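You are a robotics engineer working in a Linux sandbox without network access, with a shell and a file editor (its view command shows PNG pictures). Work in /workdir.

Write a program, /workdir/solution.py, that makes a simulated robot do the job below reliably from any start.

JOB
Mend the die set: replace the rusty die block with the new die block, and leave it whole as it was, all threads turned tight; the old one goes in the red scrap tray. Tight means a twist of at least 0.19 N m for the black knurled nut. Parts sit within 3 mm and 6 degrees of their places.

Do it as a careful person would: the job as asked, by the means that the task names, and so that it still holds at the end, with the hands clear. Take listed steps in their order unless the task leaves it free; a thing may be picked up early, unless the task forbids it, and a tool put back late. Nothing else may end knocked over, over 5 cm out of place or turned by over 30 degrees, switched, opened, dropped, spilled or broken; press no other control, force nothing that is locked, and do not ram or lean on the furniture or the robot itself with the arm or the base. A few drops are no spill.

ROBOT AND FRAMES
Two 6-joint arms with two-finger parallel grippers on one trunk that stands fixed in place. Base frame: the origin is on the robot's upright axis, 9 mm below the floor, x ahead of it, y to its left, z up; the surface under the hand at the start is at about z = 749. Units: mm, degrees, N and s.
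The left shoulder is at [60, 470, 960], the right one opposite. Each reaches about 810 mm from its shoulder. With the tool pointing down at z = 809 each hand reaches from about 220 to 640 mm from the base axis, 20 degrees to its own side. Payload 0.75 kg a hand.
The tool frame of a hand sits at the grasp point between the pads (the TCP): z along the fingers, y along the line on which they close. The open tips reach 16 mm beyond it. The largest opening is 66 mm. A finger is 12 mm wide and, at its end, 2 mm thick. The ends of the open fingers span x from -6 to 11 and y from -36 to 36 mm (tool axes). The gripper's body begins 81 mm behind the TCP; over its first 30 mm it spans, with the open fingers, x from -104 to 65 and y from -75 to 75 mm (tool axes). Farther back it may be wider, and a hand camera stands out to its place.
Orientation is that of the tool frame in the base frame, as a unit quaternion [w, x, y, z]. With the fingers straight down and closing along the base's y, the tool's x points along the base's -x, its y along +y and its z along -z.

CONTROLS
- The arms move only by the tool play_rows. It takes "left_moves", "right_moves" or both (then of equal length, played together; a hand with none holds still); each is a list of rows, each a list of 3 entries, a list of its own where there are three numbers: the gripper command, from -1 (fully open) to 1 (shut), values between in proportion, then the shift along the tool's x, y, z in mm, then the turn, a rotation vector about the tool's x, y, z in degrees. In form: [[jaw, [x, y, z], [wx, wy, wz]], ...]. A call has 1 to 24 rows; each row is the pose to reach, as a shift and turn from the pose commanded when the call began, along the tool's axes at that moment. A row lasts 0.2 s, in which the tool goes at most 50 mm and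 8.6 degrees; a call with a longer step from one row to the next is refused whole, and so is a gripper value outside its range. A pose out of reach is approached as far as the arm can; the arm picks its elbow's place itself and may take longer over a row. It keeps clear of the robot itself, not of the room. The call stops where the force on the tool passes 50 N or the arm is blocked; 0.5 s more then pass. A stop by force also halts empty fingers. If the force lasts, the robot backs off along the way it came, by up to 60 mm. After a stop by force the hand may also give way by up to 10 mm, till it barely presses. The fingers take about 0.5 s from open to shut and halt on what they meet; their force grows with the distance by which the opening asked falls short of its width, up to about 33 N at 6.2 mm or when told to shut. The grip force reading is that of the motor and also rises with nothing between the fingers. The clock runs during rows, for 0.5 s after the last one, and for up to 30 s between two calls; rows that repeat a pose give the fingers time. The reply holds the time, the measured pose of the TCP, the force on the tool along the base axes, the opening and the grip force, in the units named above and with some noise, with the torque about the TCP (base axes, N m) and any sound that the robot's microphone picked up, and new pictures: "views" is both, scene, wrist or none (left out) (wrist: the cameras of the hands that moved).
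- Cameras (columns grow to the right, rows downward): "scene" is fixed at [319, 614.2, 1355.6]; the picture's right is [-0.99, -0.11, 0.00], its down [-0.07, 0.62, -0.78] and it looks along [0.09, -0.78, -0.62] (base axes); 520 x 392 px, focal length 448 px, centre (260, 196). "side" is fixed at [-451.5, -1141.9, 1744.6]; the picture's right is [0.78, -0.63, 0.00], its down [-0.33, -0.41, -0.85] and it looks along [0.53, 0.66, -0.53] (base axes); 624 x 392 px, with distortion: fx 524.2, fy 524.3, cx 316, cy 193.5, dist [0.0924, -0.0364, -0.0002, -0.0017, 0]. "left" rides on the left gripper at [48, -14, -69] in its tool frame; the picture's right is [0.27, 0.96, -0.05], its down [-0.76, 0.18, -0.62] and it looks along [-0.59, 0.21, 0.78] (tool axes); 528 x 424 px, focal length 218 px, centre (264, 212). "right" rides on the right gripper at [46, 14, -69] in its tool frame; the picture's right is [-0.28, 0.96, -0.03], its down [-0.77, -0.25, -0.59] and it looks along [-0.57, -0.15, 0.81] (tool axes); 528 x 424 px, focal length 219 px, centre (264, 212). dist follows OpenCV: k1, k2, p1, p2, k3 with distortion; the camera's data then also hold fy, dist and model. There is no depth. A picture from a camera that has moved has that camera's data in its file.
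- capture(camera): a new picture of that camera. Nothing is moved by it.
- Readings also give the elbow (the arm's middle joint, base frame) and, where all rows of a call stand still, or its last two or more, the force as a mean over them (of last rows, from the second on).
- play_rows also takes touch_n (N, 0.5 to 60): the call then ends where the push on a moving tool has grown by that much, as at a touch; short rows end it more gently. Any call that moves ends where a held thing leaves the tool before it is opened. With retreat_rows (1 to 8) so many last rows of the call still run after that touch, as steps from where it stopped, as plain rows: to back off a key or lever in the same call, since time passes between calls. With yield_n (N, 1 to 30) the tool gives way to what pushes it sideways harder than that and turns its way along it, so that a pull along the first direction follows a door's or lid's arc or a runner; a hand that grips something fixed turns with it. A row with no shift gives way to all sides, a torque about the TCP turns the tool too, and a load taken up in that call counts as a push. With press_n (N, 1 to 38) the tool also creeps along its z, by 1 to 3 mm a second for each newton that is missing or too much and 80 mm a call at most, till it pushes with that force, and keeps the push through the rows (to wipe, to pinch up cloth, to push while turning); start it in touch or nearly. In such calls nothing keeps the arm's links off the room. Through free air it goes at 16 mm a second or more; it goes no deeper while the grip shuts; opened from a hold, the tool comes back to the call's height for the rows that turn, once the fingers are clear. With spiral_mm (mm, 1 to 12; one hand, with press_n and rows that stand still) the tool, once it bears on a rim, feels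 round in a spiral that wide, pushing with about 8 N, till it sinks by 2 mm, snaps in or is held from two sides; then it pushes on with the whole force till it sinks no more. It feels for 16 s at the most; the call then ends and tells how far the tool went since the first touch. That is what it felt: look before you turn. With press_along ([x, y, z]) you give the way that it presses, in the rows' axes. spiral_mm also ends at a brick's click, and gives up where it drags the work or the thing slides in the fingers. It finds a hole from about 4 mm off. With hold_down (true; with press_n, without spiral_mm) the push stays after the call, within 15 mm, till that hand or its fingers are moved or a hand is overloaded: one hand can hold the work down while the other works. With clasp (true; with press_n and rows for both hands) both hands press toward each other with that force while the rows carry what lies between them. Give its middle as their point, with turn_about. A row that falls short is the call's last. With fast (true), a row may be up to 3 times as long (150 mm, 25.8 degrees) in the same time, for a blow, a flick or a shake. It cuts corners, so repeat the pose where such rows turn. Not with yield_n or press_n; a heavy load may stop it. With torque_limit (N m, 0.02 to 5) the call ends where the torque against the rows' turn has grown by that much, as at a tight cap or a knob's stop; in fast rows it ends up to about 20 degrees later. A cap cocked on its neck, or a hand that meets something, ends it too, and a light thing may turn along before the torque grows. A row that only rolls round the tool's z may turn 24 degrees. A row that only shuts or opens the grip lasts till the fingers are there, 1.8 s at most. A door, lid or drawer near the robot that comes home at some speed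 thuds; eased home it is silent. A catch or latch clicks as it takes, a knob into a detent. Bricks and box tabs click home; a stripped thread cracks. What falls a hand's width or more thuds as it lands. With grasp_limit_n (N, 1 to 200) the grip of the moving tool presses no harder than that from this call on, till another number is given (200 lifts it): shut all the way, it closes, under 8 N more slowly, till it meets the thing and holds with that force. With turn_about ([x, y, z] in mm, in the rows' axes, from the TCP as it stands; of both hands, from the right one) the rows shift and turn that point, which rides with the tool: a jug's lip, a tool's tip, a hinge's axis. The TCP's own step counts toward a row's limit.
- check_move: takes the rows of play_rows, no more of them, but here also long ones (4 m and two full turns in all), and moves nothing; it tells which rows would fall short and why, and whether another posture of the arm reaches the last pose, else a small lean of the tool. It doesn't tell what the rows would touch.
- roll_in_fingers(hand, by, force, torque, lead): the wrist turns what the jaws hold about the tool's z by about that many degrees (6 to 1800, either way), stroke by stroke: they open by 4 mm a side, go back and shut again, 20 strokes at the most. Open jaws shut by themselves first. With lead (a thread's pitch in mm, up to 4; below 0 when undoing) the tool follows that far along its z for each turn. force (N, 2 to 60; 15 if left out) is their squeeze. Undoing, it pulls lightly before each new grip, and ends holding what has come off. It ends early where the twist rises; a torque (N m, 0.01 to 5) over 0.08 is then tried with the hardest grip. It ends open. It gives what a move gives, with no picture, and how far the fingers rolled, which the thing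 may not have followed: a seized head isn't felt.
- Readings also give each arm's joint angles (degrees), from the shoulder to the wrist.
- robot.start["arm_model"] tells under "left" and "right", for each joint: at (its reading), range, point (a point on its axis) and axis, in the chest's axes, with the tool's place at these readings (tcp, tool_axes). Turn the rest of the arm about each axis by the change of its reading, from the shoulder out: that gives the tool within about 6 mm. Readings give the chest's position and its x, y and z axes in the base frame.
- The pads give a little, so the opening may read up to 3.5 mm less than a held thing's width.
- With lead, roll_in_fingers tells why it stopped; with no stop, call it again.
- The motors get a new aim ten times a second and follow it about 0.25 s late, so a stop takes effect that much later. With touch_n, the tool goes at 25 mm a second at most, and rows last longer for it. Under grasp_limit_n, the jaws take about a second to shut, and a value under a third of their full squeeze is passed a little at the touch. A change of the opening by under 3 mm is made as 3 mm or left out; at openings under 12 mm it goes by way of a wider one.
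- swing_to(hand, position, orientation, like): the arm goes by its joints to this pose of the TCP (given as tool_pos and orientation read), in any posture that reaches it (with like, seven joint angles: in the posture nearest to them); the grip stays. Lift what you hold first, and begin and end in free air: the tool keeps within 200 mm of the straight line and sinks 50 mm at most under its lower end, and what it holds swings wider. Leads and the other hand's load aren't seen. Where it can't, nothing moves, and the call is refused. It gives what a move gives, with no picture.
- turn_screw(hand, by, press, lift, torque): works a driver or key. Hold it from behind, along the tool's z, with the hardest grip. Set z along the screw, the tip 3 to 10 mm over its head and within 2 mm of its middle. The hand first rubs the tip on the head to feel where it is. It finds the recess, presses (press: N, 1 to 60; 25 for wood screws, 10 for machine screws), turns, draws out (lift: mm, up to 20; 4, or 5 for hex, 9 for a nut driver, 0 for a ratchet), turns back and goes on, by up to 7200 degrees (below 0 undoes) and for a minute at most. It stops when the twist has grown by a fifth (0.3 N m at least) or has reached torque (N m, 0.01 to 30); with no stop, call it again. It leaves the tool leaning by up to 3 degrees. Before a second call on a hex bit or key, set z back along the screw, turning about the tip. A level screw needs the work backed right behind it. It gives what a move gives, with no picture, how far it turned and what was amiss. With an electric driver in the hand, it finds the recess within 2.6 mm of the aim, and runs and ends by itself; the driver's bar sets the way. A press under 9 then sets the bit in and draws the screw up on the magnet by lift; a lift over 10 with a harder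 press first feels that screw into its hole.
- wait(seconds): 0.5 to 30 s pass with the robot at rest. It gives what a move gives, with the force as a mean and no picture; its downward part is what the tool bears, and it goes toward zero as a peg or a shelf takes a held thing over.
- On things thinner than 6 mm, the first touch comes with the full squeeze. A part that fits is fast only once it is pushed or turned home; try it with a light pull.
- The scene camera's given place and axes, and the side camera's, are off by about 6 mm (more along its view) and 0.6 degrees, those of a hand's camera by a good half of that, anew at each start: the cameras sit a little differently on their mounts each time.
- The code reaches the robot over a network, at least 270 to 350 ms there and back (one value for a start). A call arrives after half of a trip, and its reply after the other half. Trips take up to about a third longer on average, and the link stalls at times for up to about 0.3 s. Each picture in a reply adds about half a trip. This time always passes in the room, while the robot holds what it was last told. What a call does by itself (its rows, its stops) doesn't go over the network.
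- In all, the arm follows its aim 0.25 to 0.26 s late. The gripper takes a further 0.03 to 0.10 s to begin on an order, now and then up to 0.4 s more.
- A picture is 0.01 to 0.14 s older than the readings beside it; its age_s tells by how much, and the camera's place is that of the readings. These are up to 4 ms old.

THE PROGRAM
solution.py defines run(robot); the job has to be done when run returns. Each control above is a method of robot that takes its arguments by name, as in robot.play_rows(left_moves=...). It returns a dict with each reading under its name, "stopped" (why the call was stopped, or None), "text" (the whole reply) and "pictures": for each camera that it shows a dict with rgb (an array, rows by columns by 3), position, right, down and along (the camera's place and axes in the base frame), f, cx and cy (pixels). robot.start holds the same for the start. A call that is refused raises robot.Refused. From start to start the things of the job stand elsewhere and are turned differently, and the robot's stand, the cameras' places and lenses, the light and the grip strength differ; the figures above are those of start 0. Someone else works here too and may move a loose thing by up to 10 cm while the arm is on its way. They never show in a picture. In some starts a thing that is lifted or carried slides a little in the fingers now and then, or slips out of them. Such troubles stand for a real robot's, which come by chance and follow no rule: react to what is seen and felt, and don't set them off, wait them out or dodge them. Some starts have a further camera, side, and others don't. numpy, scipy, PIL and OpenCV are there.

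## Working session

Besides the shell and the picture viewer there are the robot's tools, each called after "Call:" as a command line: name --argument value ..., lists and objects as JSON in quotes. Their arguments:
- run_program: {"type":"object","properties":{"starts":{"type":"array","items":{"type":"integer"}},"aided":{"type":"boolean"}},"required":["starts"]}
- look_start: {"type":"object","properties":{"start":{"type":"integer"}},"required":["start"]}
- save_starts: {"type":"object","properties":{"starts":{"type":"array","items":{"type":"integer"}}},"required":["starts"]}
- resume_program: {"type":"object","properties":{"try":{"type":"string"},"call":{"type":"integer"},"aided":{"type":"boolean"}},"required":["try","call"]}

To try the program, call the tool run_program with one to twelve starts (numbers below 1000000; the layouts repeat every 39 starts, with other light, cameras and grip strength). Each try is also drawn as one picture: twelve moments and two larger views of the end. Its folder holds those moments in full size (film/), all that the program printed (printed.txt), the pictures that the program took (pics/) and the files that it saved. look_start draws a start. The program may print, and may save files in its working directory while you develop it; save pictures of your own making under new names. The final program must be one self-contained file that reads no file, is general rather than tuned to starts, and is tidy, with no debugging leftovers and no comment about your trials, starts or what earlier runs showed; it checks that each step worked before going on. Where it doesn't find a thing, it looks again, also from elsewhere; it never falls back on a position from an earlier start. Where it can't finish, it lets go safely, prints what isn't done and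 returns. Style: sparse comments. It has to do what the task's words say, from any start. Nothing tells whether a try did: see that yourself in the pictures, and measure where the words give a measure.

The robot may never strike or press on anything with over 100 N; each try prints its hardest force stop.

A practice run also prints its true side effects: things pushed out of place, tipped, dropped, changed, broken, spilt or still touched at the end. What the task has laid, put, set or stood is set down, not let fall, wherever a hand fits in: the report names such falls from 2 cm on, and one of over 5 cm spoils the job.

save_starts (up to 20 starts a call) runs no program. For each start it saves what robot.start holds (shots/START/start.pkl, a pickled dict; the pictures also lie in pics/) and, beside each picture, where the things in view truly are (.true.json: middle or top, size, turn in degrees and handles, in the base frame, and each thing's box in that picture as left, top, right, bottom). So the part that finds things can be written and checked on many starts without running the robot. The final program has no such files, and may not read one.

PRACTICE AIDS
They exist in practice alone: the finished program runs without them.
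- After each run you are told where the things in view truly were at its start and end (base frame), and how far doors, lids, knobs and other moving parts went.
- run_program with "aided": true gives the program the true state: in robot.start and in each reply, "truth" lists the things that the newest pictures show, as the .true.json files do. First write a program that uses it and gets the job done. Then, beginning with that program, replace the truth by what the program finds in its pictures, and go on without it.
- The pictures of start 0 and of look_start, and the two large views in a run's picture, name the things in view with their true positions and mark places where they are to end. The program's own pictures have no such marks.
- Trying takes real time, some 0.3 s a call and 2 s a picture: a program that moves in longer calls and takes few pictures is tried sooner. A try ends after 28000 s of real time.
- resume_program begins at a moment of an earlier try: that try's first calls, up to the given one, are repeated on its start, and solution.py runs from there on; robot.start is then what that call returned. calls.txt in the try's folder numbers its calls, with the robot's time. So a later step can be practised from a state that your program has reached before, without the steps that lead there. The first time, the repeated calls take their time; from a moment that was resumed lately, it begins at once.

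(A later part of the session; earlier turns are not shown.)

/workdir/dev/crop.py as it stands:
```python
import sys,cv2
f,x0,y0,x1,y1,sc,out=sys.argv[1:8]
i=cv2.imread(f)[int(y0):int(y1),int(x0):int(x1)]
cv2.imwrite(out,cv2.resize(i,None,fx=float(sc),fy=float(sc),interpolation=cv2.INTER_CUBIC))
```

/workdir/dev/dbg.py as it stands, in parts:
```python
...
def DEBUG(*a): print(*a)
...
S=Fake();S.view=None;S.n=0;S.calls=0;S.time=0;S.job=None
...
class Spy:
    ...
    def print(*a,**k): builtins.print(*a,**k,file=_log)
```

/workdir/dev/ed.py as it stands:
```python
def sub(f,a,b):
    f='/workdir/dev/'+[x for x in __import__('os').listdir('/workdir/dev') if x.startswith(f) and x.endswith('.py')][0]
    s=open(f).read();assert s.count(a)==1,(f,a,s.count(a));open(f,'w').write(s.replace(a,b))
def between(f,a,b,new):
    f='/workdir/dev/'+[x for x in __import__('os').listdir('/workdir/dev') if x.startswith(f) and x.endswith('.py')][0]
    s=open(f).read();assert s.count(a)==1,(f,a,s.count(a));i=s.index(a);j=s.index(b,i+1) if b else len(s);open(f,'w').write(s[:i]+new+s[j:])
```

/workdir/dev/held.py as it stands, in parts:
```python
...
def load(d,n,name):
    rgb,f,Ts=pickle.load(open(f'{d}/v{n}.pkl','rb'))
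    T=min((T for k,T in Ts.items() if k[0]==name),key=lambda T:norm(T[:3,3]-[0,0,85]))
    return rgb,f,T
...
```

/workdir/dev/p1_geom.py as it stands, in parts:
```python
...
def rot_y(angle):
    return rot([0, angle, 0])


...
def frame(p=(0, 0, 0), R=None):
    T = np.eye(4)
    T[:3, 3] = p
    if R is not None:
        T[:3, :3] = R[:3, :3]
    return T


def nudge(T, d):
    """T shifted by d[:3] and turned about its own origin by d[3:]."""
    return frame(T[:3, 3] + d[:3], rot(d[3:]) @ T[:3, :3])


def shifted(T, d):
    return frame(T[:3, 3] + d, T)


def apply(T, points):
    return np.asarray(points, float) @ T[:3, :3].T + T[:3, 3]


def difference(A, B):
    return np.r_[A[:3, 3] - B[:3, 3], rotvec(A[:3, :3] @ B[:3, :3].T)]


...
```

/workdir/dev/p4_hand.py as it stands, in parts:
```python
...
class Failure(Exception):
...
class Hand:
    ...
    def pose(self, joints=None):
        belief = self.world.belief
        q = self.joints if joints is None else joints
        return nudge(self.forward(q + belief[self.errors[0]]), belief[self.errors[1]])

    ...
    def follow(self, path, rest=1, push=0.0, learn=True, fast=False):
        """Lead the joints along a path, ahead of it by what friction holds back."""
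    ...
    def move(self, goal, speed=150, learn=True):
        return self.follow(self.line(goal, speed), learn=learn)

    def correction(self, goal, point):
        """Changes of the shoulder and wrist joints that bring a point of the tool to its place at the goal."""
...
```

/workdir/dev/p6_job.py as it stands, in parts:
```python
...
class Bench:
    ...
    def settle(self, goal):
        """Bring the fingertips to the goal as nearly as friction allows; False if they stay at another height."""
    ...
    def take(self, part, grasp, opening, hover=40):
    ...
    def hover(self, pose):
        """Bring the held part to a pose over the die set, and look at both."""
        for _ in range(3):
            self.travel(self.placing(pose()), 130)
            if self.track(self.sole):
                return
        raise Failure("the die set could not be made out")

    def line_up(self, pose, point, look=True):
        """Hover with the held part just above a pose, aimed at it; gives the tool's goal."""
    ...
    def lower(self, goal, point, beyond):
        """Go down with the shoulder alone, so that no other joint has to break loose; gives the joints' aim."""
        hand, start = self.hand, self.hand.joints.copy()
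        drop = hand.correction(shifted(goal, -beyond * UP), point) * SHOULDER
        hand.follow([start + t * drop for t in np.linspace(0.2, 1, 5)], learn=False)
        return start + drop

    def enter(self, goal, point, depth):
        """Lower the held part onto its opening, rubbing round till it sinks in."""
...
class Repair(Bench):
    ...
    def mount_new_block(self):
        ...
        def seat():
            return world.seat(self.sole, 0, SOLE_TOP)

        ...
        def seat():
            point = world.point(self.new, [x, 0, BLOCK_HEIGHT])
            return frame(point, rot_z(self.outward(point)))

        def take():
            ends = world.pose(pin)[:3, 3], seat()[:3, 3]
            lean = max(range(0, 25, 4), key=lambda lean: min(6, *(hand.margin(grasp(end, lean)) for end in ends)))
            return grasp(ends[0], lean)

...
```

View /tmp/m.png

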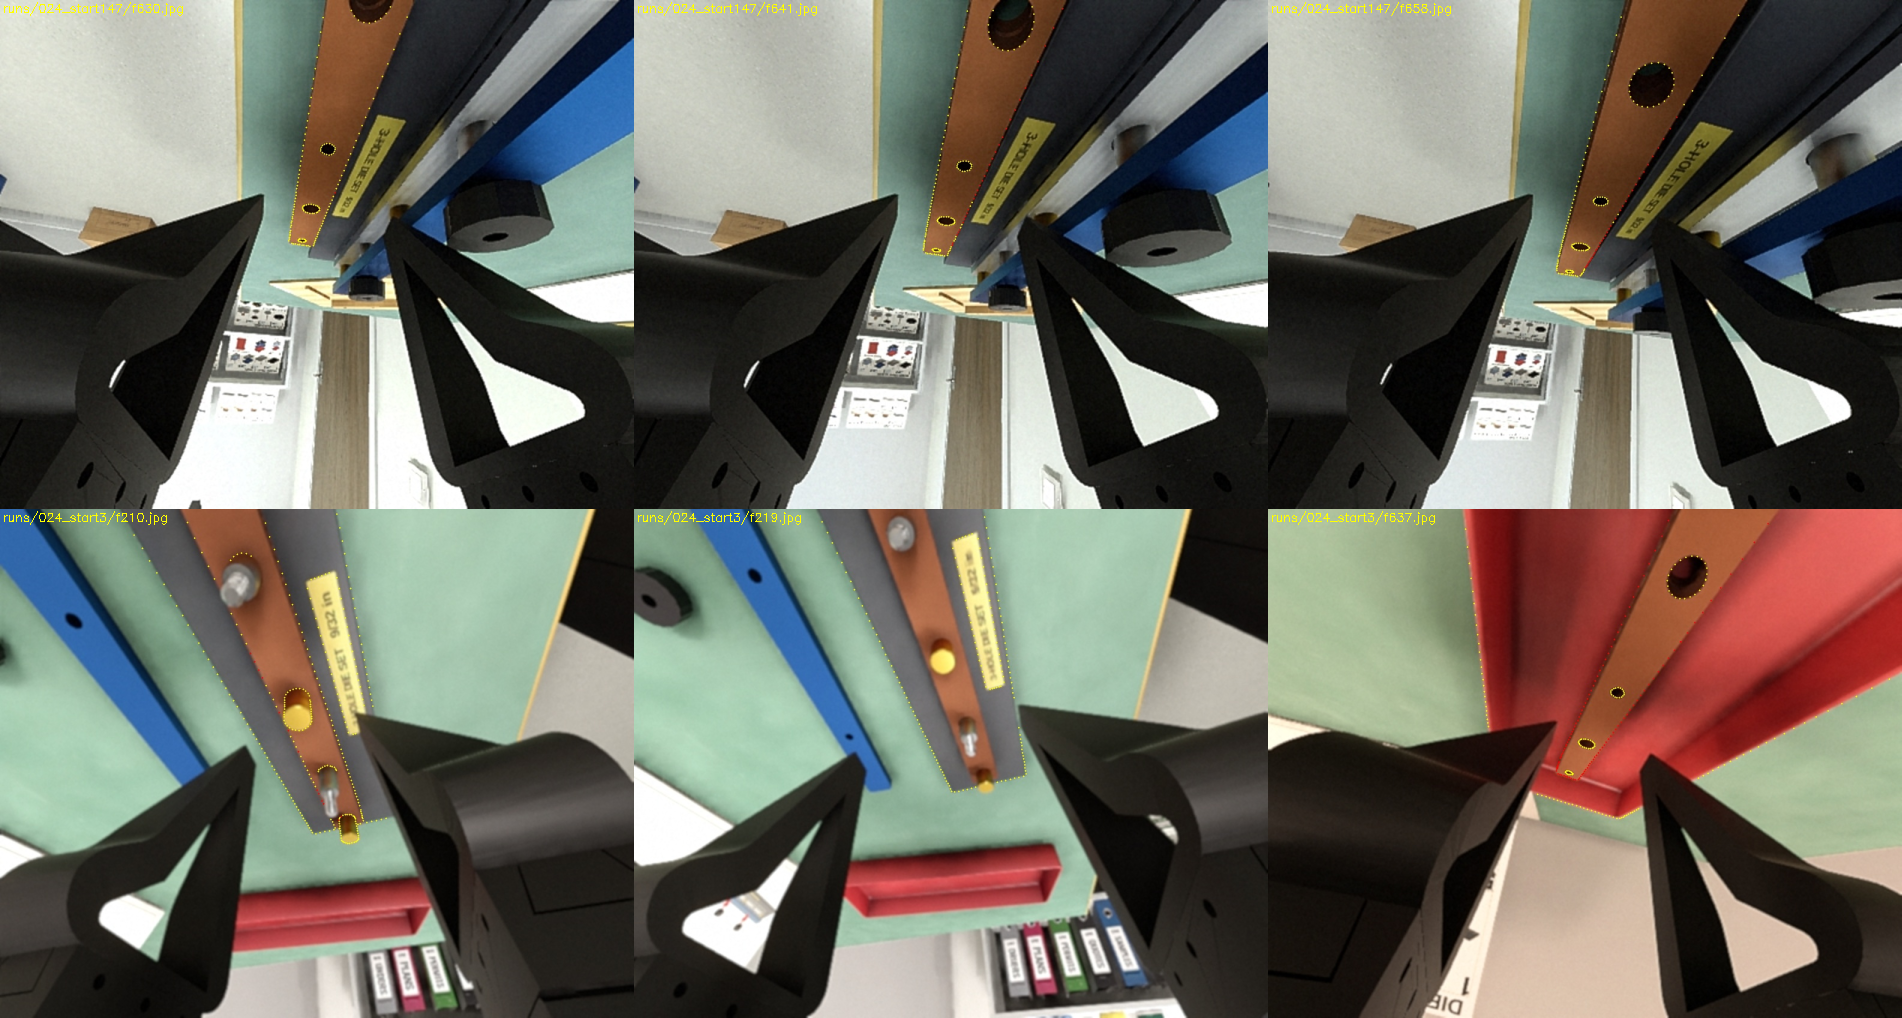

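```bash
cd /workdir && grep -E "snug|tight|LOW" runs/024_start160/log.txt | sed 's/, 0)/)/g' | cut -c1-130 | head -46; grep -h -B1 RETAKE runs/024_*/log.txt | grep -v "^--" | cut -c1-110
```

```text
  snug 1760.0 [-0.16  0.14  0.18] 24.1 [(361, -107, 789, 0), (339, -254, 739, 77)] [(391, -151, 760, -56)]
  tight [-0.09  0.13  0.17] 24.1 [(361, -107, 789, -5), (339, -254, 739, 77)] [(391, -151, 760, -56)]
  tight [-0.1   0.28  0.2 ] 24.1 [(361, -107, 789, -9), (339, -254, 739, 77)] [(391, -151, 760, -56)]
  tight [0.05 0.14 0.31] 24.1 [(361, -107, 789, -14), (339, -254, 739, 77)] [(391, -151, 760, -56)]
  tight [-0.24  0.35  0.3 ] 24.1 [(361, -107, 789, -17), (339, -254, 739, 77)] [(391, -151, 760, -56)]
  tight [-0.1   0.02  0.22] 24.1 [(361, -107, 789, -17), (339, -254, 739, 77)] [(391, -151, 760, -56)]
  tight [ 0.35 -0.05  0.14] 24.1 [(361, -107, 789, -23), (339, -254, 739, 77)] [(391, -151, 760, -56)]
LOW
  snug 1780.0 [-0.09 -0.02  0.5 ] 24.1 [(361, -107, 789, -29), (339, -254, 739, 77)] [(391, -151, 760, -56)]
  tight [ 0.15 -0.18  0.43] 24.1 [(361, -107, 789, -30), (339, -254, 739, 77)] [(391, -151, 760, -56)]
  tight [-0.04 -0.02  0.29] 24.1 [(361, -107, 789, -30), (339, -254, 739, 77)] [(391, -151, 760, -56)]
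  tight [-0.22  0.12  0.32] 23.7 [(361, -107, 789, -30), (339, -254, 739, 77)] [(391, -151, 760, -56)]
  tight [-0.12  0.23  0.39] 23.7 [(361, -107, 789, -30), (339, -254, 739, 77)] [(391, -151, 760, -56)]
  tight [ 0.32 -0.24  0.37] 24.1 [(361, -107, 789, -30), (339, -254, 739, 77)] [(391, -151, 760, -56)]
  tight [ 0.29 -0.24  0.29] 24.1 [(361, -107, 789, -31), (339, -254, 739, 77)] [(391, -151, 760, -56)]
LOW
  snug 1800.0 [-0.24  0.07  0.49] 24.1 [(361, -107, 789, -31), (339, -254, 739, 77)] [(391, -151, 760, -56)]
  tight [ 0.22 -0.2   0.28] 24.1 [(361, -107, 789, -31), (339, -254, 739, 77)] [(391, -151, 760, -56)]
  tight [-0.04 -0.08  0.31] 24.1 [(361, -107, 789, -31), (339, -254, 739, 77)] [(391, -151, 760, -56)]
  tight [ 0.24 -0.2   0.16] 23.7 [(361, -107, 789, -32), (339, -254, 739, 77)] [(391, -151, 760, -56)]
  tight [ 0.19 -0.18  0.26] 23.7 [(361, -107, 789, -32), (339, -254, 739, 77)] [(391, -151, 760, -56)]
LOW
  snug 1820.0 [ 0.21 -0.15  0.45] 24.1 [(361, -107, 789, -34), (339, -254, 739, 77)] [(391, -151, 760, -56)]
  tight [ 0.19 -0.14  0.27] 24.1 [(361, -107, 789, -34), (339, -254, 739, 77)] [(391, -151, 760, -56)]
  tight [-0.25  0.27  0.23] 24.1 [(361, -107, 789, -35), (339, -254, 739, 77)] [(391, -151, 760, -56)]
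  tight [-0.17  0.15  0.13] 23.7 [(361, -107, 789, -35), (339, -254, 739, 77)] [(391, -151, 760, -56)]
  tight [-0.18  0.13  0.22] 23.7 [(361, -107, 789, -35), (339, -254, 739, 77)] [(391, -151, 760, -56)]
LOW
  snug 1840.0 [-0.3   0.11  0.51] 24.1 [(361, -107, 789, -36), (339, -254, 739, 77)] [(391, -151, 760, -56)]
  tight [ 0.01 -0.02  0.41] 24.1 [(361, -107, 789, -36), (339, -254, 739, 77)] [(391, -151, 760, -56)]
  tight [-0.12  0.17  0.28] 24.1 [(361, -107, 789, -36), (339, -254, 739, 77)] [(391, -151, 760, -56)]
  tight [ 0.24 -0.22  0.14] 24.1 [(361, -107, 789, -36), (339, -254, 739, 77)] [(391, -151, 760, -56)]
  tight [ 0.25 -0.15  0.15] 23.7 [(361, -107, 789, -36), (339, -254, 739, 77)] [(391, -151, 760, -56)]
  tight [-0.26  0.24  0.27] 23.7 [(361, -107, 789, -36), (339, -254, 739, 77)] [(391, -151, 760, -56)]
LOW
  snug 1860.0 [-0.08  0.04  0.52] 23.7 [(361, -107, 789, -38), (339, -254, 739, 77)] [(391, -151, 760, -56)]
  tight [ 0.28 -0.19  0.42] 24.1 [(361, -107, 789, -38), (339, -254, 739, 77)] [(391, -151, 760, -56)]
  tight [-0.29  0.21  0.36] 24.1 [(361, -107, 789, -38), (339, -254, 739, 77)] [(391, -151, 760, -56)]
  tight [-0.3   0.2   0.15] 24.1 [(361, -107, 789, -39), (339, -254, 739, 77)] [(391, -151, 760, -56)]
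  tight [ 0.18 -0.1   0.08] 23.7 [(361, -107, 789, -39), (339, -254, 739, 77)] [(391, -151, 760, -56)]
  snug 1880.0 [-0.15  0.06  0.41] 24.1 [(361, -107, 789, -39), (339, -254, 739, 77)] [(391, -151, 760, -56)]
  tight [-0.01  0.03  0.29] 24.1 [(361, -107, 789, -39), (339, -254, 739, 77)] [(391, -151, 760, -56)]
LOW
  snug 1900.0 [-0.31  0.17  0.56] 23.7 [(361, -108, 789, -39), (339, -254, 739, 77)] [(391, -151, 760, -56)]
  tight [-0.17  0.09  0.5 ] 24.1 [(361, -108, 789, -39), (339, -254, 739, 77)] [(391, -151, 760, -56)]
  tight [ 0.2  -0.17  0.32] 24.1 [(361, -108, 789, -40), (339, -254, 739, 77)] [(391, -151, 760, -56)]
   f022 die:161/161(x22/22) retainer:77/82(x8/10) nut:63/67 nut:36/55 
RETAKE [ 1.69  0.99  4.29 -0.06  0.13 -0.05]
   f028 die:162/162(x22/22) retainer:72/82(x6/10) nut:61/67 nut:34/55 
RETAKE [-0.79 -0.35 -2.63  0.2   0.24 -0.17]
   f407 nut:66/67 
RETAKE [ 1.6   0.71  3.18 -0.26  0.42 -0.04]
   f020 die:153/154(x19/19) retainer:72/73(x10/10) nut:53/67 nut:25/41 
RETAKE [-0.47  0.15 -2.75  0.47 -0.05 -0.15]
   f377 nut:67/67 
RETAKE [ 1.51  0.86  2.75  0.24  0.35 -0.1 ]
STOP 634 stopped in row 5 (left hand): the force on the tool passed its limit at 59 N (the readings [ 0.3 -0.4
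RETAKE [ 0.99 -6.78 24.78  0.94 -4.75  0.13]
   f641 rusty:148/180(x93/93) 
RETAKE [-0.94 -8.01 17.43  2.73 -5.15 -0.22]
   f363 nut:66/67 
RETAKE [ 3.1   1.51  4.54  0.35 -0.16  0.01]
   f780 die:168/168(x22/22) retainer:62/85(x9/10) nut:44/55 nut:55/67 
RETAKE [-0.72  1.61 -4.56  0.01  0.18  0.19]
   f039 die:84/84(x14/14) retainer:50/51(x10/10) nut:47/67 
RETAKE [ 0.91  0.82  4.89 -0.37 -0.21  0.01]
   f292 rusty:88/88(x36/36) punch:39/40 
RETAKE [ 0.85  1.36  3.24 -0.18  0.26 -0.2 ]
   f018 die:155/156(x21/21) retainer:76/81(x10/10) nut:58/67 nut:32/55 
RETAKE [ 0.97  2.07  5.32 -0.76 -0.61 -0.02]
   f236 rusty:72/72(x34/34) punch:40/40 
RETAKE [-0.83 -2.25 -6.18  0.44 -0.08 -0.1 ]
   f244 rusty:72/72(x34/34) punch:40/40 
RETAKE [ 0.06 -0.67 -2.65  0.05  0.   -0.09]
   f367 nut:66/67 
RETAKE [1.34 1.36 3.93 0.02 0.04 0.17]
   f492 nut:63/67 
RETAKE [-0.89 -0.65 -3.11  0.26 -0.31  0.08]
```

```bash
cd /workdir && cat dev/p5_plan.py; cat dev/t_map.py; grep -E "^slid|^slide" runs/024_start147/log.txt | cut -c1-200
```

```text
# ---------------------------------------------------------------- room on the table

REACH = 565.0

# The room that each thing needs, with the fingers round it: discs as x, y and radius.
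SOLE_ROOM = [(x, y, 0) for x in np.linspace(-142, 142, 15) for y in (-36, -12, 12, 36)]
BAR_ROOM = [(x, 0, 14) for x in np.linspace(-111, 111, 13)] + [(0, 0, 30)]
NUT_ROOM = [(0, 0, 28)]


def as_place(pose):
    return np.r_[pose[:2, 3], heading(pose[:, 0])]


def spots(places, offsets):
    """Where local offsets lie for each of many places (x, y, yaw), as complex numbers."""
    return places[:, :1] + 1j * places[:, 1:2] + np.exp(1j * np.radians(places[:, 2:])) * np.asarray(offsets)


def stretch(hand, places, offsets):
    return abs(spots(places, offsets) - complex(*hand.shoulder[:2]))


class Table:
    """A map of the bare table, and the choice of places on it."""

    CORNER, SHAPE, CELL = np.array([60.0, -780.0]), (230, 400), 3.0

    def __init__(self, world, views, sole, left, right):
        self.world, self.left, self.right = world, left, right
        self.random = np.random.default_rng(0)
        self.home = as_place(world.pose(sole))
        ring = self.cover(self.home, SOLE_ROOM, 70) & ~self.cover(self.home, SOLE_ROOM, 20)
        layers = []
        for view in views:
            image, valid = world.from_above(view, self.CORNER, self.SHAPE, self.CELL, 0)
            image = np.log(cv2.GaussianBlur(image, (0, 0), 0.8) + 15)
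            smooth = norm(np.hypot(*np.gradient(image, axis=(0, 1))), axis=2) < 0.06
            layers.append((image[..., ::2] - image[..., 1:2], valid & smooth))
        tint = np.median(np.vstack([tints[valid & ring] for tints, valid in layers]), 0)
        bare = np.zeros(self.SHAPE, np.uint8)
        corners = self.cells(spots(self.home[None], world.scale * np.array([142 + 36j, 142 - 36j, -142 - 36j, -142 + 36j])))
        cv2.fillConvexPoly(bare, np.int32(np.vstack(corners[::-1]).T), 1)
        for tints, valid in layers:
            alike = np.uint8(valid & (norm(tints - tint, axis=2) < 0.16))
            count, labels = cv2.connectedComponents(cv2.morphologyEx(alike, cv2.MORPH_OPEN, np.ones((3, 3))), None, 4)
            for patch in (labels == label for label in range(1, count)):
                if (ring & patch).sum() > 20 and norm(np.median(tints[patch], 0) - tint) < 0.07:
                    bare |= patch
        closed = cv2.morphologyEx(bare, cv2.MORPH_CLOSE, cv2.getStructuringElement(cv2.MORPH_ELLIPSE, (9, 9)))
        self.bare = (bare | closed & self.cover(self.home, SOLE_ROOM, 22)) > 0
        self.empty = self.distances()

    def cells(self, points):
        return tuple(np.clip((values - corner) / self.CELL, 0, size - 1).round().astype(int)
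                     for values, corner, size in zip((points.real, points.imag), self.CORNER, self.SHAPE))

    def discs(self, places, room):
        room = self.world.scale * np.array(room)
        return self.cells(spots(places, room[:, 0] + 1j * room[:, 1])), room[:, 2]

    def cover(self, place, room, margin=0.0):
        (rows, columns), radii = self.discs(place[None], room)
        mask = np.zeros(self.SHAPE, np.uint8)
        for row, column, radius in zip(rows[0], columns[0], radii):
            cv2.circle(mask, (int(column), int(row)), round((radius + margin) / self.CELL), 1, -1)
        return mask > 0

    def distances(self, taken=()):
        """How far each cell is from all but bare table, with the listed places and their room taken."""
        bare = np.uint8(self.bare)
        for place, room in taken:
            bare[self.cover(place, room)] = 0
        return self.CELL * (cv2.distanceTransform(bare, cv2.DIST_L2, 5) - cv2.distanceTransform(1 - bare, cv2.DIST_L2, 5))

    def clearance(self, places, room, distances):
        cells, radii = self.discs(places, room)
        return (distances[cells] - radii).min(1)

    def take_off(self, places, distances):
        """Where the left hand best slides a block from each place before it lifts it, and the cost of that."""
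        along = np.exp(1j * np.radians(places[:, 2]))
        inward = complex(*self.left.shoulder[:2]) - spots(places, [0])[:, 0]
        along, inward = along * np.sign((inward / along).real), inward / abs(inward)
        best, least = places.copy(), np.full(len(places), np.inf)
        wanted = np.minimum(self.clearance(places, BAR_ROOM, distances), 8)
        for way in (along, inward, (along + inward) / 2, 1j + 0 * along):
            lack = 0
            for distance in range(0, 180, 20):
                moved = places + distance * np.c_[way.real, way.imag, 0 * wanted]
                lack = np.maximum(lack, wanted - self.clearance(moved, BAR_ROOM, distances))
                reach = leverage(stretch(self.left, moved, [-85, 85]).min(1), stretch(self.left, moved, [0])[:, 0])
                cost = 0.07 * np.maximum(reach - LIFTING_REACH + 15, 0) ** 2 + 8 * lack + 0.05 * distance
                best[cost < least] = moved[cost < least]
                least = np.minimum(least, cost)
        return best, least

    def parking(self, room, taken, both_hands):
        """The best place beside the things listed as taken, the die set first, and its merit."""
        places = self.random.uniform([200, -720, -180], [600, 120, 180], (8000, 3))
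        distances = self.distances(taken)
        for spread in (12, 4, 0):
            merit = 6 * np.minimum(self.clearance(places, room, distances) - 18, 0)
            merit -= 0.2 * norm(places[:, :2] - taken[0][0][:2], axis=1)
            reach = stretch(self.right, places, [0])[:, 0]
            merit -= 10 * np.maximum(reach - REACH - 10, 0) + 10 * np.maximum(280 - reach, 0)
            # The gripper's body must also clear what stands at the back of the table.
            merit += 4 * np.minimum(self.clearance(places + [50, 0, 0], NUT_ROOM, self.empty), 0) * (places[:, 0] > 440)
            if both_hands:
                merit -= 10 * np.maximum(stretch(self.left, places, [-85, 85]).min(1) - REACH, 0)
                merit -= 10 * np.maximum(stretch(self.right, places, PINS).max(1) - REACH - 45, 0)
                places, merit = places[np.argsort(-merit)[:300]], -np.sort(-merit)[:300]
                merit -= self.take_off(places, distances)[1]
            best = places[np.argsort(-merit)[:60]]
            places = np.vstack([best, self.random.normal(np.repeat(best, 30, 0), spread)])
        return best[0], merit.max()

    def arrange(self, sole_place):
        """Places for the old block, the retainer and the two nuts, and their joint merit."""
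        taken, total = [(sole_place, SOLE_ROOM)], 0
        for room in (BAR_ROOM, BAR_ROOM, NUT_ROOM, NUT_ROOM):
            place, merit = self.parking(room, taken, len(taken) == 1)
            taken.append((place, room))
            total += merit
        return [place for place, _ in taken[1:]], total

    def work_place(self, askew):
        """Where to slide the die set so that the right hand reaches all of it and its parts find room."""
        moves = self.random.normal(0, [70, 70, 25], (6000, 3))
        moves[0] = 0
        places = self.home + moves
        merit = -0.3 * norm(moves * [1, 1, 2], axis=1) - 40 * moves.any(1)
        merit -= 10 * np.maximum(stretch(self.right, places, STUDS).max(1) - REACH + 8, 0)
        merit -= 10 * np.maximum(stretch(self.right, places, PINS).max(1) - REACH - 40, 0)
        merit -= 0.15 * np.maximum(stretch(self.right, places, [0])[:, 0] - LIFTING_REACH + 10, 0) ** 2
        wrists = [-170, 0, 170]
        merit -= 10 * np.maximum(np.min([np.maximum(stretch(hand, places, wrists), stretch(hand, places[:1], wrists))
                                         for hand in (self.left, self.right)], (0, 2)) - REACH, 0)
        at_home = min(self.clearance(places[:1], SOLE_ROOM, self.empty)[0], 15)
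        for t in (0.25, 0.5, 0.75, 1.0):
            lack = self.clearance(self.home + t * moves, SOLE_ROOM, self.empty) - at_home * (1 - t) - 15 * t
            merit += 6 * np.minimum(lack, 0) * moves.any(1)
        if askew:
            outward = np.angle(spots(places, [0])[:, 0] - complex(*self.right.shoulder[:2]), deg=True)
            merit -= 20 * np.maximum(25 - abs(wrap(places[:, 2] - outward, 180)), 0)
        order = np.argsort(-merit)
        shortlist = np.r_[order[:20], order[20:600:20]]
        merit[shortlist] += [self.arrange(place)[1] for place in places[shortlist]]
        return places[shortlist[merit[shortlist].argmax()]]


import sys,time,glob; sys.path.insert(0,'/workdir/dev')
from dbg import *; from mont import mont
def pic(F,taken,extra=()):
    im=np.zeros((*F.SHAPE,3),np.uint8);im[F.bare]=(90,160,90);im[F.cover(F.home,SOLE_ROOM,3)]=(200,200,200)
    for pl in extra: im[F.cover(pl,BAR_ROOM)]=(150,200,255)
    for (pl,room),c in zip(taken,((0,0,0),(0,100,220),(255,80,0),(40,40,40),(40,40,40))): im[F.cover(pl,room,3*(room is SOLE_ROOM))]=c
    return im[::-1,::-1].copy()
ims=[]
for r in sys.argv[2:]:
    job,_=pickle.load(open(r+'/ck_survey.pkl','rb'));F=job.table;F.empty=F.distances();R=job.right
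    if sys.argv[1]=='was':
        taken=[(as_place(job.world.pose(job.sole)),SOLE_ROOM)]+list(zip(job.parking.values(),(BAR_ROOM,BAR_ROOM,NUT_ROOM,NUT_ROOM)))
    else:
        p=F.work_place(False);taken=[(p,SOLE_ROOM)]+list(zip(F.arrange(p)[0],(BAR_ROOM,BAR_ROOM,NUT_ROOM,NUT_ROOM)))
    p=taken[0][0];to,lev=F.take_off(taken[1][0][None],F.distances(taken[:1]))
    print(r[-11:],'k%.2f'%job.world.scale,(p-F.home).round(),'lever',stretch(R,p[None],[0]).round()[0],'clear',[round(F.clearance(pl[None],room,F.distances(taken[:i]))[0]) for i,(pl,room) in enumerate(taken)],'left',lev.round(),'slide',norm(to[0]-taken[1][0]).round())
    ims.append(pic(F,taken,to));cv2.putText(ims[-1],r.split('start')[-1],(2,222),0,.6,(255,255,255))
    if sys.argv[1]=='was' and os.path.exists(r+'/ck_screw_nuts_on.pkl'):
        job,_=pickle.load(open(r+'/ck_screw_nuts_on.pkl','rb'));w=job.world
        taken=[(as_place(w.pose(job.sole)),SOLE_ROOM),(as_place(w.pose(job.old)),BAR_ROOM)];to,lev=F.take_off(taken[1][0][None],F.distances(taken[:1]));print(lev);ims.append(pic(F,taken,to))
cv2.imwrite('/tmp/m.png',mont(ims,4))
slide [ -46.49 -126.03    0.      0.      0.    -47.48] {0: np.float64(134.3347265551131), -92: np.float64(86.39935703842782), 92: np.float64(198.99811922991827)}
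slid [-0.73 -0.14  0.3  -0.66 -0.77  1.29] [ 6.87  6.68 -0.57  0.57 -0.06  1.59] [ 17.  -13.   -0.9] 20.0
slide [-11.8   -7.58  -0.01  -0.02  -0.11  -3.94] {0: np.float64(14.025482131176796), -92: np.float64(8.429054093635843), 92: np.float64(20.055188574023337)}
slid [ 0.09  0.2  -0.48 -0.04  1.08 -0.02] [ 0.86  0.31 -0.03  0.26 -0.23 -0.13] [ -8.5 -12.8  -0.7] 20.0
slide [-0.75 -0.78  0.02 -0.02  0.08  0.01] {0: np.float64(1.0782498052454066), -92: np.float64(1.0968300574166605), 92: np.float64(1.0598613081674024)}
```

```bash
cd /workdir && python dev/t_map.py was runs/024_start{147,105,160,77} ; grep -h "^parking" runs/024*/log.txt | awk '{print $NF}' | cut -c1-6 | tr '\n' ' '; grep -E "^(23[6-9]|24[0-9]) " runs/024_start77/trace.txt | sed 's/ g .* F / F /; s/ M \[[^]]*\]//' | cut -c1-220
```

```text
24_start147 k0.94 [ -46. -125.  -47.] lever [490.] clear [48, -4, 18, 19, 19] left [11.] slide 120.0
[6.]
24_start105 k1.03 [-14. -24.  11.] lever [488.] clear [26, -4, 19, 18, 18] left [4.] slide 80.0
[29.34]
24_start160 k0.97 [-80. -78. -23.] lever [469.] clear [17, 18, 16, 18, 18] left [12.] slide 99.0
[37.3]
024_start77 k1.04 [-11. -45. -37.] lever [485.] clear [25, 8, 19, 18, 18] left [5.] slide 100.0
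[5.]
-239.1 -104.1 -119.2 -235.9 -111.2 -166.6 -231.8 -163.2 -102.4 -177.9 237 r n6 j0.1 p [359.   62.7 776.4] q [61.3 54.9 57.6 -2.4 51.8 -1.6] q-c [-0.14 -0.99  0.17  0.37 -0.   -0.53] sag [0.   0.45 0.   0.   0.1  0.  ] F [0.3, 3.9, 4.1] follow<move<settle<take
238 r n2 j0.1 p [359.5  63.2 776.1] q [61.3 55.  57.7 -2.5 51.5 -1.3] q-c [-0.    0.46  0.08 -0.3   0.32 -0.19] sag [0.   0.45 0.   0.   0.1  0.  ] F [2.2, 3.8, -1.1] follow<aim<settle<take
239 r n2 j0.1 p [359.5  63.3 775.8] q [61.3 54.9 57.8 -2.6 51.3 -1.1] q-c [ 0.03  0.44  0.11 -0.43  0.23  0.26] sag [0.   0.45 0.   0.   0.1  0.  ] F [5.3, 12.2, -0.4] follow<aim<settle<take
240 r n2 j0.1 p [359.5  63.3 775.8] q [61.3 54.9 57.8 -2.6 51.3 -1.1] q-c [-0.    0.45 -0.   -0.32  0.35  0.28] sag [0.   0.45 0.   0.   0.1  0.  ] F [6.6, 12.7, -1.3] follow<aim<settle<take
241 r n2 j0.1 p [359.2  62.5 773.2] q [61.3 54.9 58.3 -2.7 50.6 -1. ] q-c [ 0.01  0.44  0.57 -0.42 -0.31  0.37] sag [0.   0.45 0.   0.   0.1  0.  ] F [8.0, 13.4, -1.9] follow<aim<settle<take
242 r n2 j0.1 p [358.4  62.  771.1] q [61.4 54.9 58.8 -2.6 50.1 -1. ] q-c [ 0.01  0.43  0.48 -0.3  -0.19  0.33] sag [0.   0.45 0.   0.   0.1  0.  ] F [7.5, 15.5, -1.3] follow<aim<settle<take
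243 r n3 j0.1 p [359.2  64.1 819.1] q [61.5 51.3 56.2 -2.7 56.7 -0.9] q-c [-0.07  1.31  0.81  0.16 -0.24  0.09] sag [0.   0.45 0.   0.   0.1  0.  ] F [5.7, 9.0, -5.0] follow<move<go<travel
245 r n6 j0.1 p [357.6  62.  779.4] q [61.5 54.3 58.2 -2.7 51.8 -0.9] q-c [ 0.03 -1.52  0.65  0.17  0.03 -0.06] sag [0.   0.45 0.   0.   0.1  0.  ] F [1.0, 3.2, 4.9] follow<move<settle<take
246 r n2 j0.1 p [360.4  66.3 779. ] q [61.5 55.3 56.5 -2.9 52.1 -0.9] q-c [-0.   -0.6  -0.17  0.08 -0.04  0.22] sag [0.   0.45 0.   0.   0.1  0.  ] F [-10.1, -17.2, 2.0] follow<move<settle<take
247 r n2 j0.1 p [360.4  66.1 778.9] q [61.4 55.3 56.5 -2.7 52.1 -0.9] q-c [-0.06  1.8  -0.99 -0.02  0.36  0.23] sag [0.   0.45 0.   0.   0.1  0.  ] F [8.6, 15.0, -6.2] follow<move<settle<take
248 r n2 j0.1 p [359.9  63.2 775.8] q [61.5 55.3 57.1 -3.1 52.1 -0.8] q-c [ 0.03  1.8  -0.43 -0.21  0.3   0.31] sag [0.   0.45 0.   0.   0.1  0.  ] F [10.9, 18.9, -5.4] follow<move<settle<take
249 r n2 j0.1 p [357.8  62.1 774.4] q [61.4 55.2 57.4 -2.5 52.2 -1. ] q-c [-0.03  0.39  0.33  0.15  0.21  0.14] sag [0.   0.45 0.   0.   0.1  0.  ] F [-5.2, -9.3, -2.5] follow<aim<settle<take
```

View /tmp/m.png

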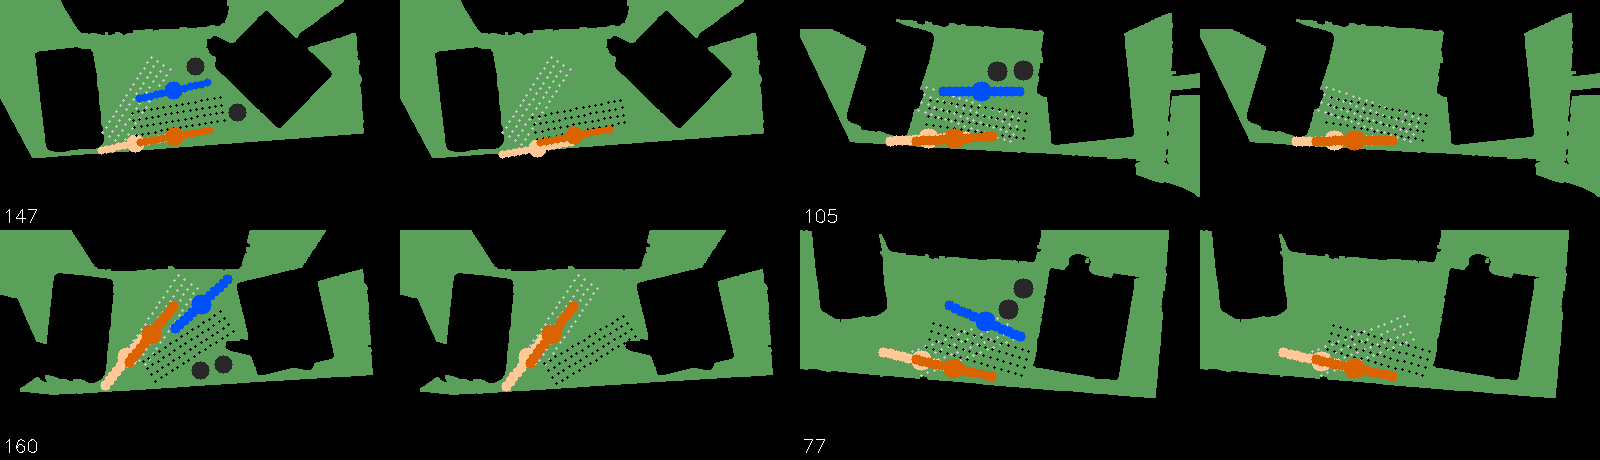

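```bash
cd /workdir && awk '/== take_apart/{f=1} /== fit_new/{f=0} f' runs/024_start23/log.txt | awk '/^take/{f=1} f' | cut -c1-110 | head -56; cat dev/t_plan.py
```

```text
take new die block [ 0.53  0.11 -0.65 -0.05 -0.61  0.22] 20.8
   f248 new:157/174(x92/92) [-0.06 -0.01  0.54 -0.19 -0.18 -0.03]
   f248 die:92/92(x12/12) 
   f250 new:158/174(x92/92) [-0.07 -0.    0.56 -0.23 -0.18 -0.01]
   f250 die:89/90(x12/12) 
  line [-1.14 -0.99 -4.02 -0.22 -0.06  0.04] [ 0.03  0.07 -0.03]
  enter 5.1 [-1.6 -2.4  1.7]
   f255 new:167/174(x92/92) [-0.05  0.    0.53 -0.25 -0.17  0.  ]
   f255 die:112/121(x12/12) 
  line [-0.82 -1.7  -4.13 -0.12  0.13 -0.38] [-0.43  0.03  0.81]
  enter -0.3 [-5.5 -6.1  6.4]
  enter -0.3 [-4.2 -2.6  6.6]
  enter -0.2 [2.1 2.8 8. ]
   f265 new:158/174(x92/92) [-0.22  0.01  0.74 -0.12 -0.23  0.05]
   f265 die:93/93(x12/12) 
   f267 new:159/174(x92/92) [-0.19  0.01  0.67 -0.07 -0.21  0.07]
   f267 die:90/91(x12/12) 
  line [-0.97 -1.23 -5.15 -0.33  0.52  0.16] [ 0.02  0.03 -0.18]
  enter 4.9 [ 1.  -0.4  1. ]
   f274 new:170/174(x92/92) [-0.11  0.    0.52 -0.04 -0.16  0.07]
   f274 die:121/123(x13/13) 
  line [-0.79 -1.25 -4.72 -0.3   0.33  0.07] [-0.03 -0.03 -0.08]
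  enter -0.3 [ 0.4 -2.1  5.9]
  enter -0.1 [-1.8 -1.8  6.4]
  enter 0.1 [-0.5  0.9  6.7]
   f284 new:158/174(x92/92) [-0.12 -0.    0.5  -0.01 -0.03  0.08]
   f284 die:92/93(x12/12) 
   f286 new:161/174(x92/92) [-0.12 -0.    0.5  -0.01 -0.04  0.09]
   f286 die:90/90(x12/12) 
  line [-0.71 -0.84 -4.39  0.1   0.38  0.11] [ 0.24 -0.05 -0.35]
  enter 5.0 [-3.5 -3.6  0.1]
   f294 new:170/174(x92/92) [-0.08 -0.    0.43 -0.   -0.01  0.09]
   f294 die:117/122(x12/12) 
  line [-0.75 -1.51 -5.23 -0.54  0.23 -0.15] [-0.21 -0.07  0.32]
  enter 0.0 [-7.4 -7.5  4.9]
  enter -0.0 [-1.1  0.4  6.1]
  enter -0.2 [-2.6 -0.7  6.4]
   f304 new:157/173(x92/92) [-0.03 -0.    0.35  0.06  0.35  0.1 ]
   f304 die:94/94(x12/12) 
   f306 new:159/173(x92/92) [-0.05 -0.01  0.39  0.07  0.33  0.08]
   f306 die:90/91(x12/12) 
  line [-0.16  0.11 -3.51 -0.07  0.25 -0.24] [ 0.64 -0.25 -0.4 ]
  enter 4.0 [-1.8 -0.8  0. ]
   f314 new:168/173(x92/92) [-0.02 -0.02  0.33  0.09  0.34  0.06]
   f314 die:117/122(x12/12) 
  line [-1.13 -1.45 -5.98 -0.65  0.38  0.1 ] [-0.   -0.02 -0.12]
  enter 4.0 [-2.7 -5.2  1.9]
  seat [ 0.43  0.31 -0.15 -0.02  0.03 -0.29] [-11.2 -16.9  11.7]
   f322 die:151/151(x22/22) 
SITS new die block None 130 135 True [-0.04  0.34  0.17 -0.12  0.   -0.02]
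import sys,time; sys.path.insert(0,'/workdir/dev')
from dbg import *; from mont import mont
ims=[]
for s in (0,5,7,8,12,14,20,26,27,30):
    w,R,V,sole,new=pickle.load(open(f'/tmp/w{s}.pkl','rb'));L=Hand(R.robot,'left',w);t=time.time()
    F=Table(w,V,sole,L,R);p=F.work_place(False);taken=[(p,SOLE_ROOM)];g=[]
    for room in (BAR_ROOM, BAR_ROOM, NUT_ROOM, NUT_ROOM):
        place,gain=F.parking(room,taken,len(taken)==1);g.append((round(gain),round(F.clearance(place[None],room,F.distances(taken))[0])));taken.append((place,room))
    print(s,(p-F.home).round(),stretch(R,p[None],STUDS).round(),g,round(time.time()-t,1),'lever',stretch(R,p[None],[0]).round(),F.take_off(taken[1][0][None],F.distances(taken[:1])))
    im=np.zeros((*F.SHAPE,3),np.uint8);im[F.bare]=(90,160,90);im[F.cover(F.home,SOLE_ROOM,3)]=(200,200,200)
    for (pl,room),c in zip(taken,((0,0,0),(0,100,220),(255,80,0),(40,40,40),(40,40,40))): im[F.cover(pl,room,3*(room is SOLE_ROOM))]=c
    ims.append(im[::-1,::-1].copy())
cv2.imwrite('/tmp/m.png',mont(ims,4))
```

```bash
cd /workdir && cat > dev/enters.py <<'E'
import re,glob,sys
from collections import defaultdict
R=defaultdict(list)
for d in sorted(sum((glob.glob(f'/workdir/runs/{r}_*') for r in sys.argv[1:]),[])):
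    part=None;seq=None;stage=0
    for l in open(d+'/log.txt'):
        if l.startswith('take'): part=l.split()[1];stage=0
        if l.startswith('  enter'):
            if seq is None: seq=[]
            seq.append(l.split()[1])
        elif seq is not None:
            R[part,stage].append(','.join(seq));stage=1 if part=='new' and stage==0 and float(seq[-1])>=3 else 0;seq=None
for k,v in R.items(): print(k,len(v),'first',sum(',' not in s for s in v),' | '.join(s for s in v if ',' in s))
E
python dev/enters.py 017 022 024; grep -E "^(25[5-9]|26[0-3]) " runs/024_start23/trace.txt | sed 's/ g .* F / F /' | cut -c1-230; python dev/crop.py runs/024_start23/f274.jpg 200 0 900 560 1.6 /tmp/m.png
```

```text
('new', 0) 24 first 22 3.0,6.7 | 2.6,6.9
('new', 1) 24 first 10 -0.5,3.5 | -1.0,-1.2,-1.0 | -1.4,-1.4,-1.3 | 2.8,4.4 | 1.2,3.8 | 2.3,4.4 | -0.9,5.9 | -0.4,-0.0,5.3 | -0.7,6.3 | -0.3,-0.3,-0.2 | -0.3,-0.1,0.1 | 0.0,-0.0,-0.2 | 0.2,0.8,6.7 | -0.8,-0.7,6.6
('punch', 0) 58 first 33 -0.2,-0.2,5.1 | 1.8,4.6 | 2.4,6.4 | 2.6,6.0 | 2.3,2.4,2.4 | 2.7,4.8 | 1.9,5.6 | 1.7,5.8 | 1.6,3.2 | 2.5,5.4 | 2.7,5.9 | 2.5,4.5 | 2.9,5.9 | 1.9,11.3 | 1.1,7.2 | 1.2,3.5 | 2.7,5.1 | 2.3,4.7 | 1.5,2.2,1.7 | 2.1,5.2 | 2.6,5.7 | 1.7,5.6 | -0.8,-0.9,-1.0 | -0.1,5.6 | 0.8,0.7,-0.2
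('retainer', 0) 19 first 8 2.7,6.1 | 2.0,4.3 | -1.3,8.1 | 1.5,3.7 | 2.4,4.4 | 2.1,5.1 | 1.4,4.0 | 2.8,3.4 | 0.1,3.1 | 2.7,4.7 | 0.5,7.7
256 r n2 j1.0 p [304.7 -57.9 804.5] q [ 51.9  28.2 107.9  41.8  27.5 -82.5] q-c [-0.1   0.91  0.16 -1.46 -0.12  0.86] sag [-0.11  0.9   0.14 -1.33  0.08  0.77] F [-0.7, -2.6, -6.2] M [0.06, -0.11, -0.13] follow<aim<line_up<fit_on
257 r n2 j1.0 p [304.8 -57.9 804.5] q [ 51.9  28.2 107.9  41.8  27.5 -82.5] q-c [-0.12  0.91  0.13 -1.5  -0.23  0.52] sag [-0.11  0.9   0.14 -1.34  0.08  0.74] F [-1.1, -1.3, -5.5] M [0.06, -0.11, -0.15] follow<aim<line_up<fit_on
258 r n2 j1.0 p [303.9 -57.  804.7] q [ 52.   28.2 108.1  42.5  27.3 -82.5] q-c [-0.    0.87  0.26 -0.88 -0.5   0.42] sag [-0.11  0.9   0.14 -1.35  0.06  0.73] F [-0.3, 1.7, -5.6] M [0.02, -0.3, -0.13] follow<aim<line_up<fit_on
259 r n2 j1.0 p [304.3 -57.9 804.1] q [ 52.   28.2 108.   41.7  27.5 -82. ] q-c [-0.14  0.95  0.06 -1.1  -0.22  0.87] sag [-0.11  0.9   0.14 -1.15 -0.06  0.71] F [1.7, 1.9, -6.6] M [0.01, 0.0, -0.09] follow<aim<line_up<fit_on
260 r n2 j1.0 p [303.9 -57.4 804.5] q [ 52.   28.2 108.   42.1  27.4 -83. ] q-c [-0.08  0.87  0.18 -0.67 -0.38  0.15] sag [-0.11  0.9   0.14 -1.17 -0.04  0.82] F [1.8, 2.5, -5.5] M [-0.03, -0.17, -0.05] follow<aim<line_up<fit_on
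261 r n6 j1.0 p [303.7 -57.3 800.7] q [ 52.   28.8 107.9  42.6  27.3 -83.5] q-c [-0.13 -0.9   0.03 -0.52 -0.19 -0.09] sag [-0.11  0.9   0.14 -1.05 -0.06  0.33] F [-5.5, -6.1, 6.4] M [-0.31, -0.37, -0.12] follow<lower<enter<fit_on
262 r n24 j1.0 p [303.2 -57.5 800.7] q [ 52.1  28.8 107.8  42.   27.5 -82.3] q-c [-0.05 -0.9  -0.47 -1.27  0.27  1.14] sag [-0.11  0.9   0.14 -1.05 -0.06  0.33] F [-4.2, -2.6, 6.6] M [0.02, -0.16, -0.11] follow<enter<fit_on<mount_
263 r n24 j1.0 p [303.7 -58.1 800.6] q [ 52.   28.7 108.   42.5  27.3 -83.1] q-c [-0.09 -0.95 -0.27 -0.77  0.06  0.36] sag [-0.11  0.9   0.14 -1.05 -0.06  0.33] F [2.1, 2.8, 8.0] M [-0.59, 0.23, 0.13] follow<enter<fit_on<mount_new
```

View /tmp/m.png

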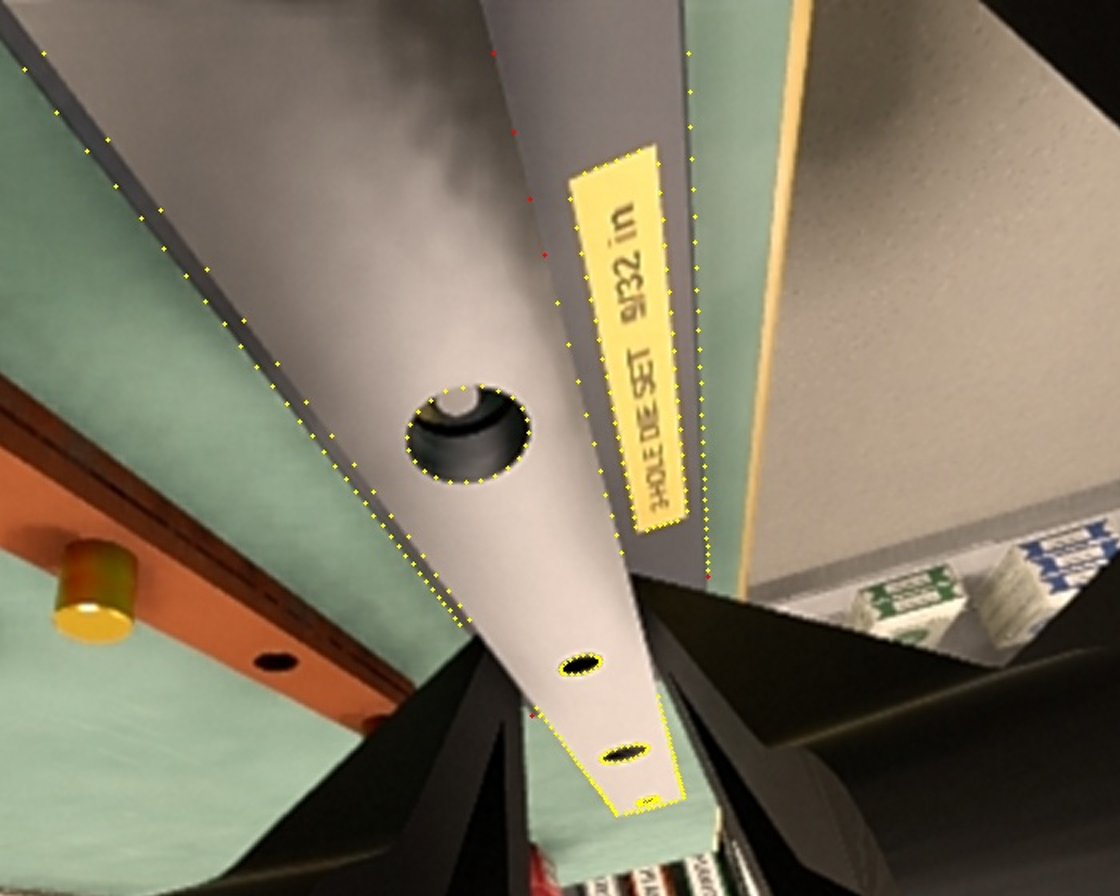

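```bash
cd /workdir/dev && python - <<'E'
from ed import *
between('p6','    def enter(','    def fit_on(','''    def enter(self, goal, point, depth):
        """Lower the held part onto its opening, rubbing round till it sinks in."""
        hand, pressing = self.hand, self.lower(goal, point, depth + 2)
        circle = [np.array([np.cos(a), np.sin(a), 0, 0, 0, 0.4 * np.sin(a / 2)]) for a in np.arange(22) * np.pi / 3.6]
        wiggles = [hand.correction(nudge(hand.pose(), way), point) * WRIST for way in circle] + [np.zeros(6)]
        for radius in (1.2, 2.0, 2.8, 3.6, None):
            sunk = goal[2, 3] - hand.pose()[2, 3]
            DEBUG("  enter", round(sunk, 1), hand.force)
            if sunk > depth or radius is None:
                return sunk > depth
            hand.follow([pressing + radius * wiggle for wiggle in wiggles], learn=False)

''')
between('p6','    def settle(','    def take(','''    def settle(self, goal):
        """Bring the fingertips to the goal as nearly as friction allows; False if they stay at another height."""
        hand = self.hand
        for _ in range(3):
            for moves in range(4):
                miss = difference(goal, hand.pose())
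                if moves > 1 and miss[2] < -9:
                    return False
                if norm(miss[:2]) > 3 or abs(miss[2]) > 1.5 or norm(miss[3:5]) > 1.2:
                    hand.move(goal, 45)
            hand.aim(goal, tolerance=0.14)
            if abs(difference(goal, hand.pose())[2]) < 2.6:
                return True
        return False

''')
E
cat > exp.py <<'E'
from dbg import *
import dbg
def run(robot):
    robot=Spy(robot)
    job,S.calls=pickle.load(open('/workdir/runs/024_start23/ck_take_apart.pkl','rb'));job.left.robot=job.right.robot=robot;S.job=job
    def fit_on(seat,entries,tip=0.0):
        hand,world,part=job.hand,job.world,job.hand.load
        point=lambda:apply(inv(hand.pose()),world.point(part,tip*UP))
        for rep in range(24):
            t=(0,1,-1)[rep%3];dbg.print('variant',t)
            job.hover(lambda:shifted(seat(),(entries[0]*world.scale+14)*UP))
            for height in entries:
                goal=job.line_up(lambda:shifted(seat(),height*world.scale*UP)@frame(R=rot_y(t)),point)
                if not job.enter(goal,point(),3.0): break
        raise Failure('end')
    job.fit_on=fit_on
    try: job.mount_new_block()
    except Failure: pass
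E
cat > ../solution.py <<'E'
import sys; sys.path.insert(0,'/workdir/dev')
def run(robot):
    import exp; exp.run(robot)
E
grep "==" ../runs/024_start23/log.txt | head -4
```

```text
== survey done: call 30 t 62 k 0.950
== nuts done: call 185 t 343 k 0.953
== take_apart done: call 222 t 404 k 0.949
== fit_new_block done: call 322 t 565 k 0.950
```

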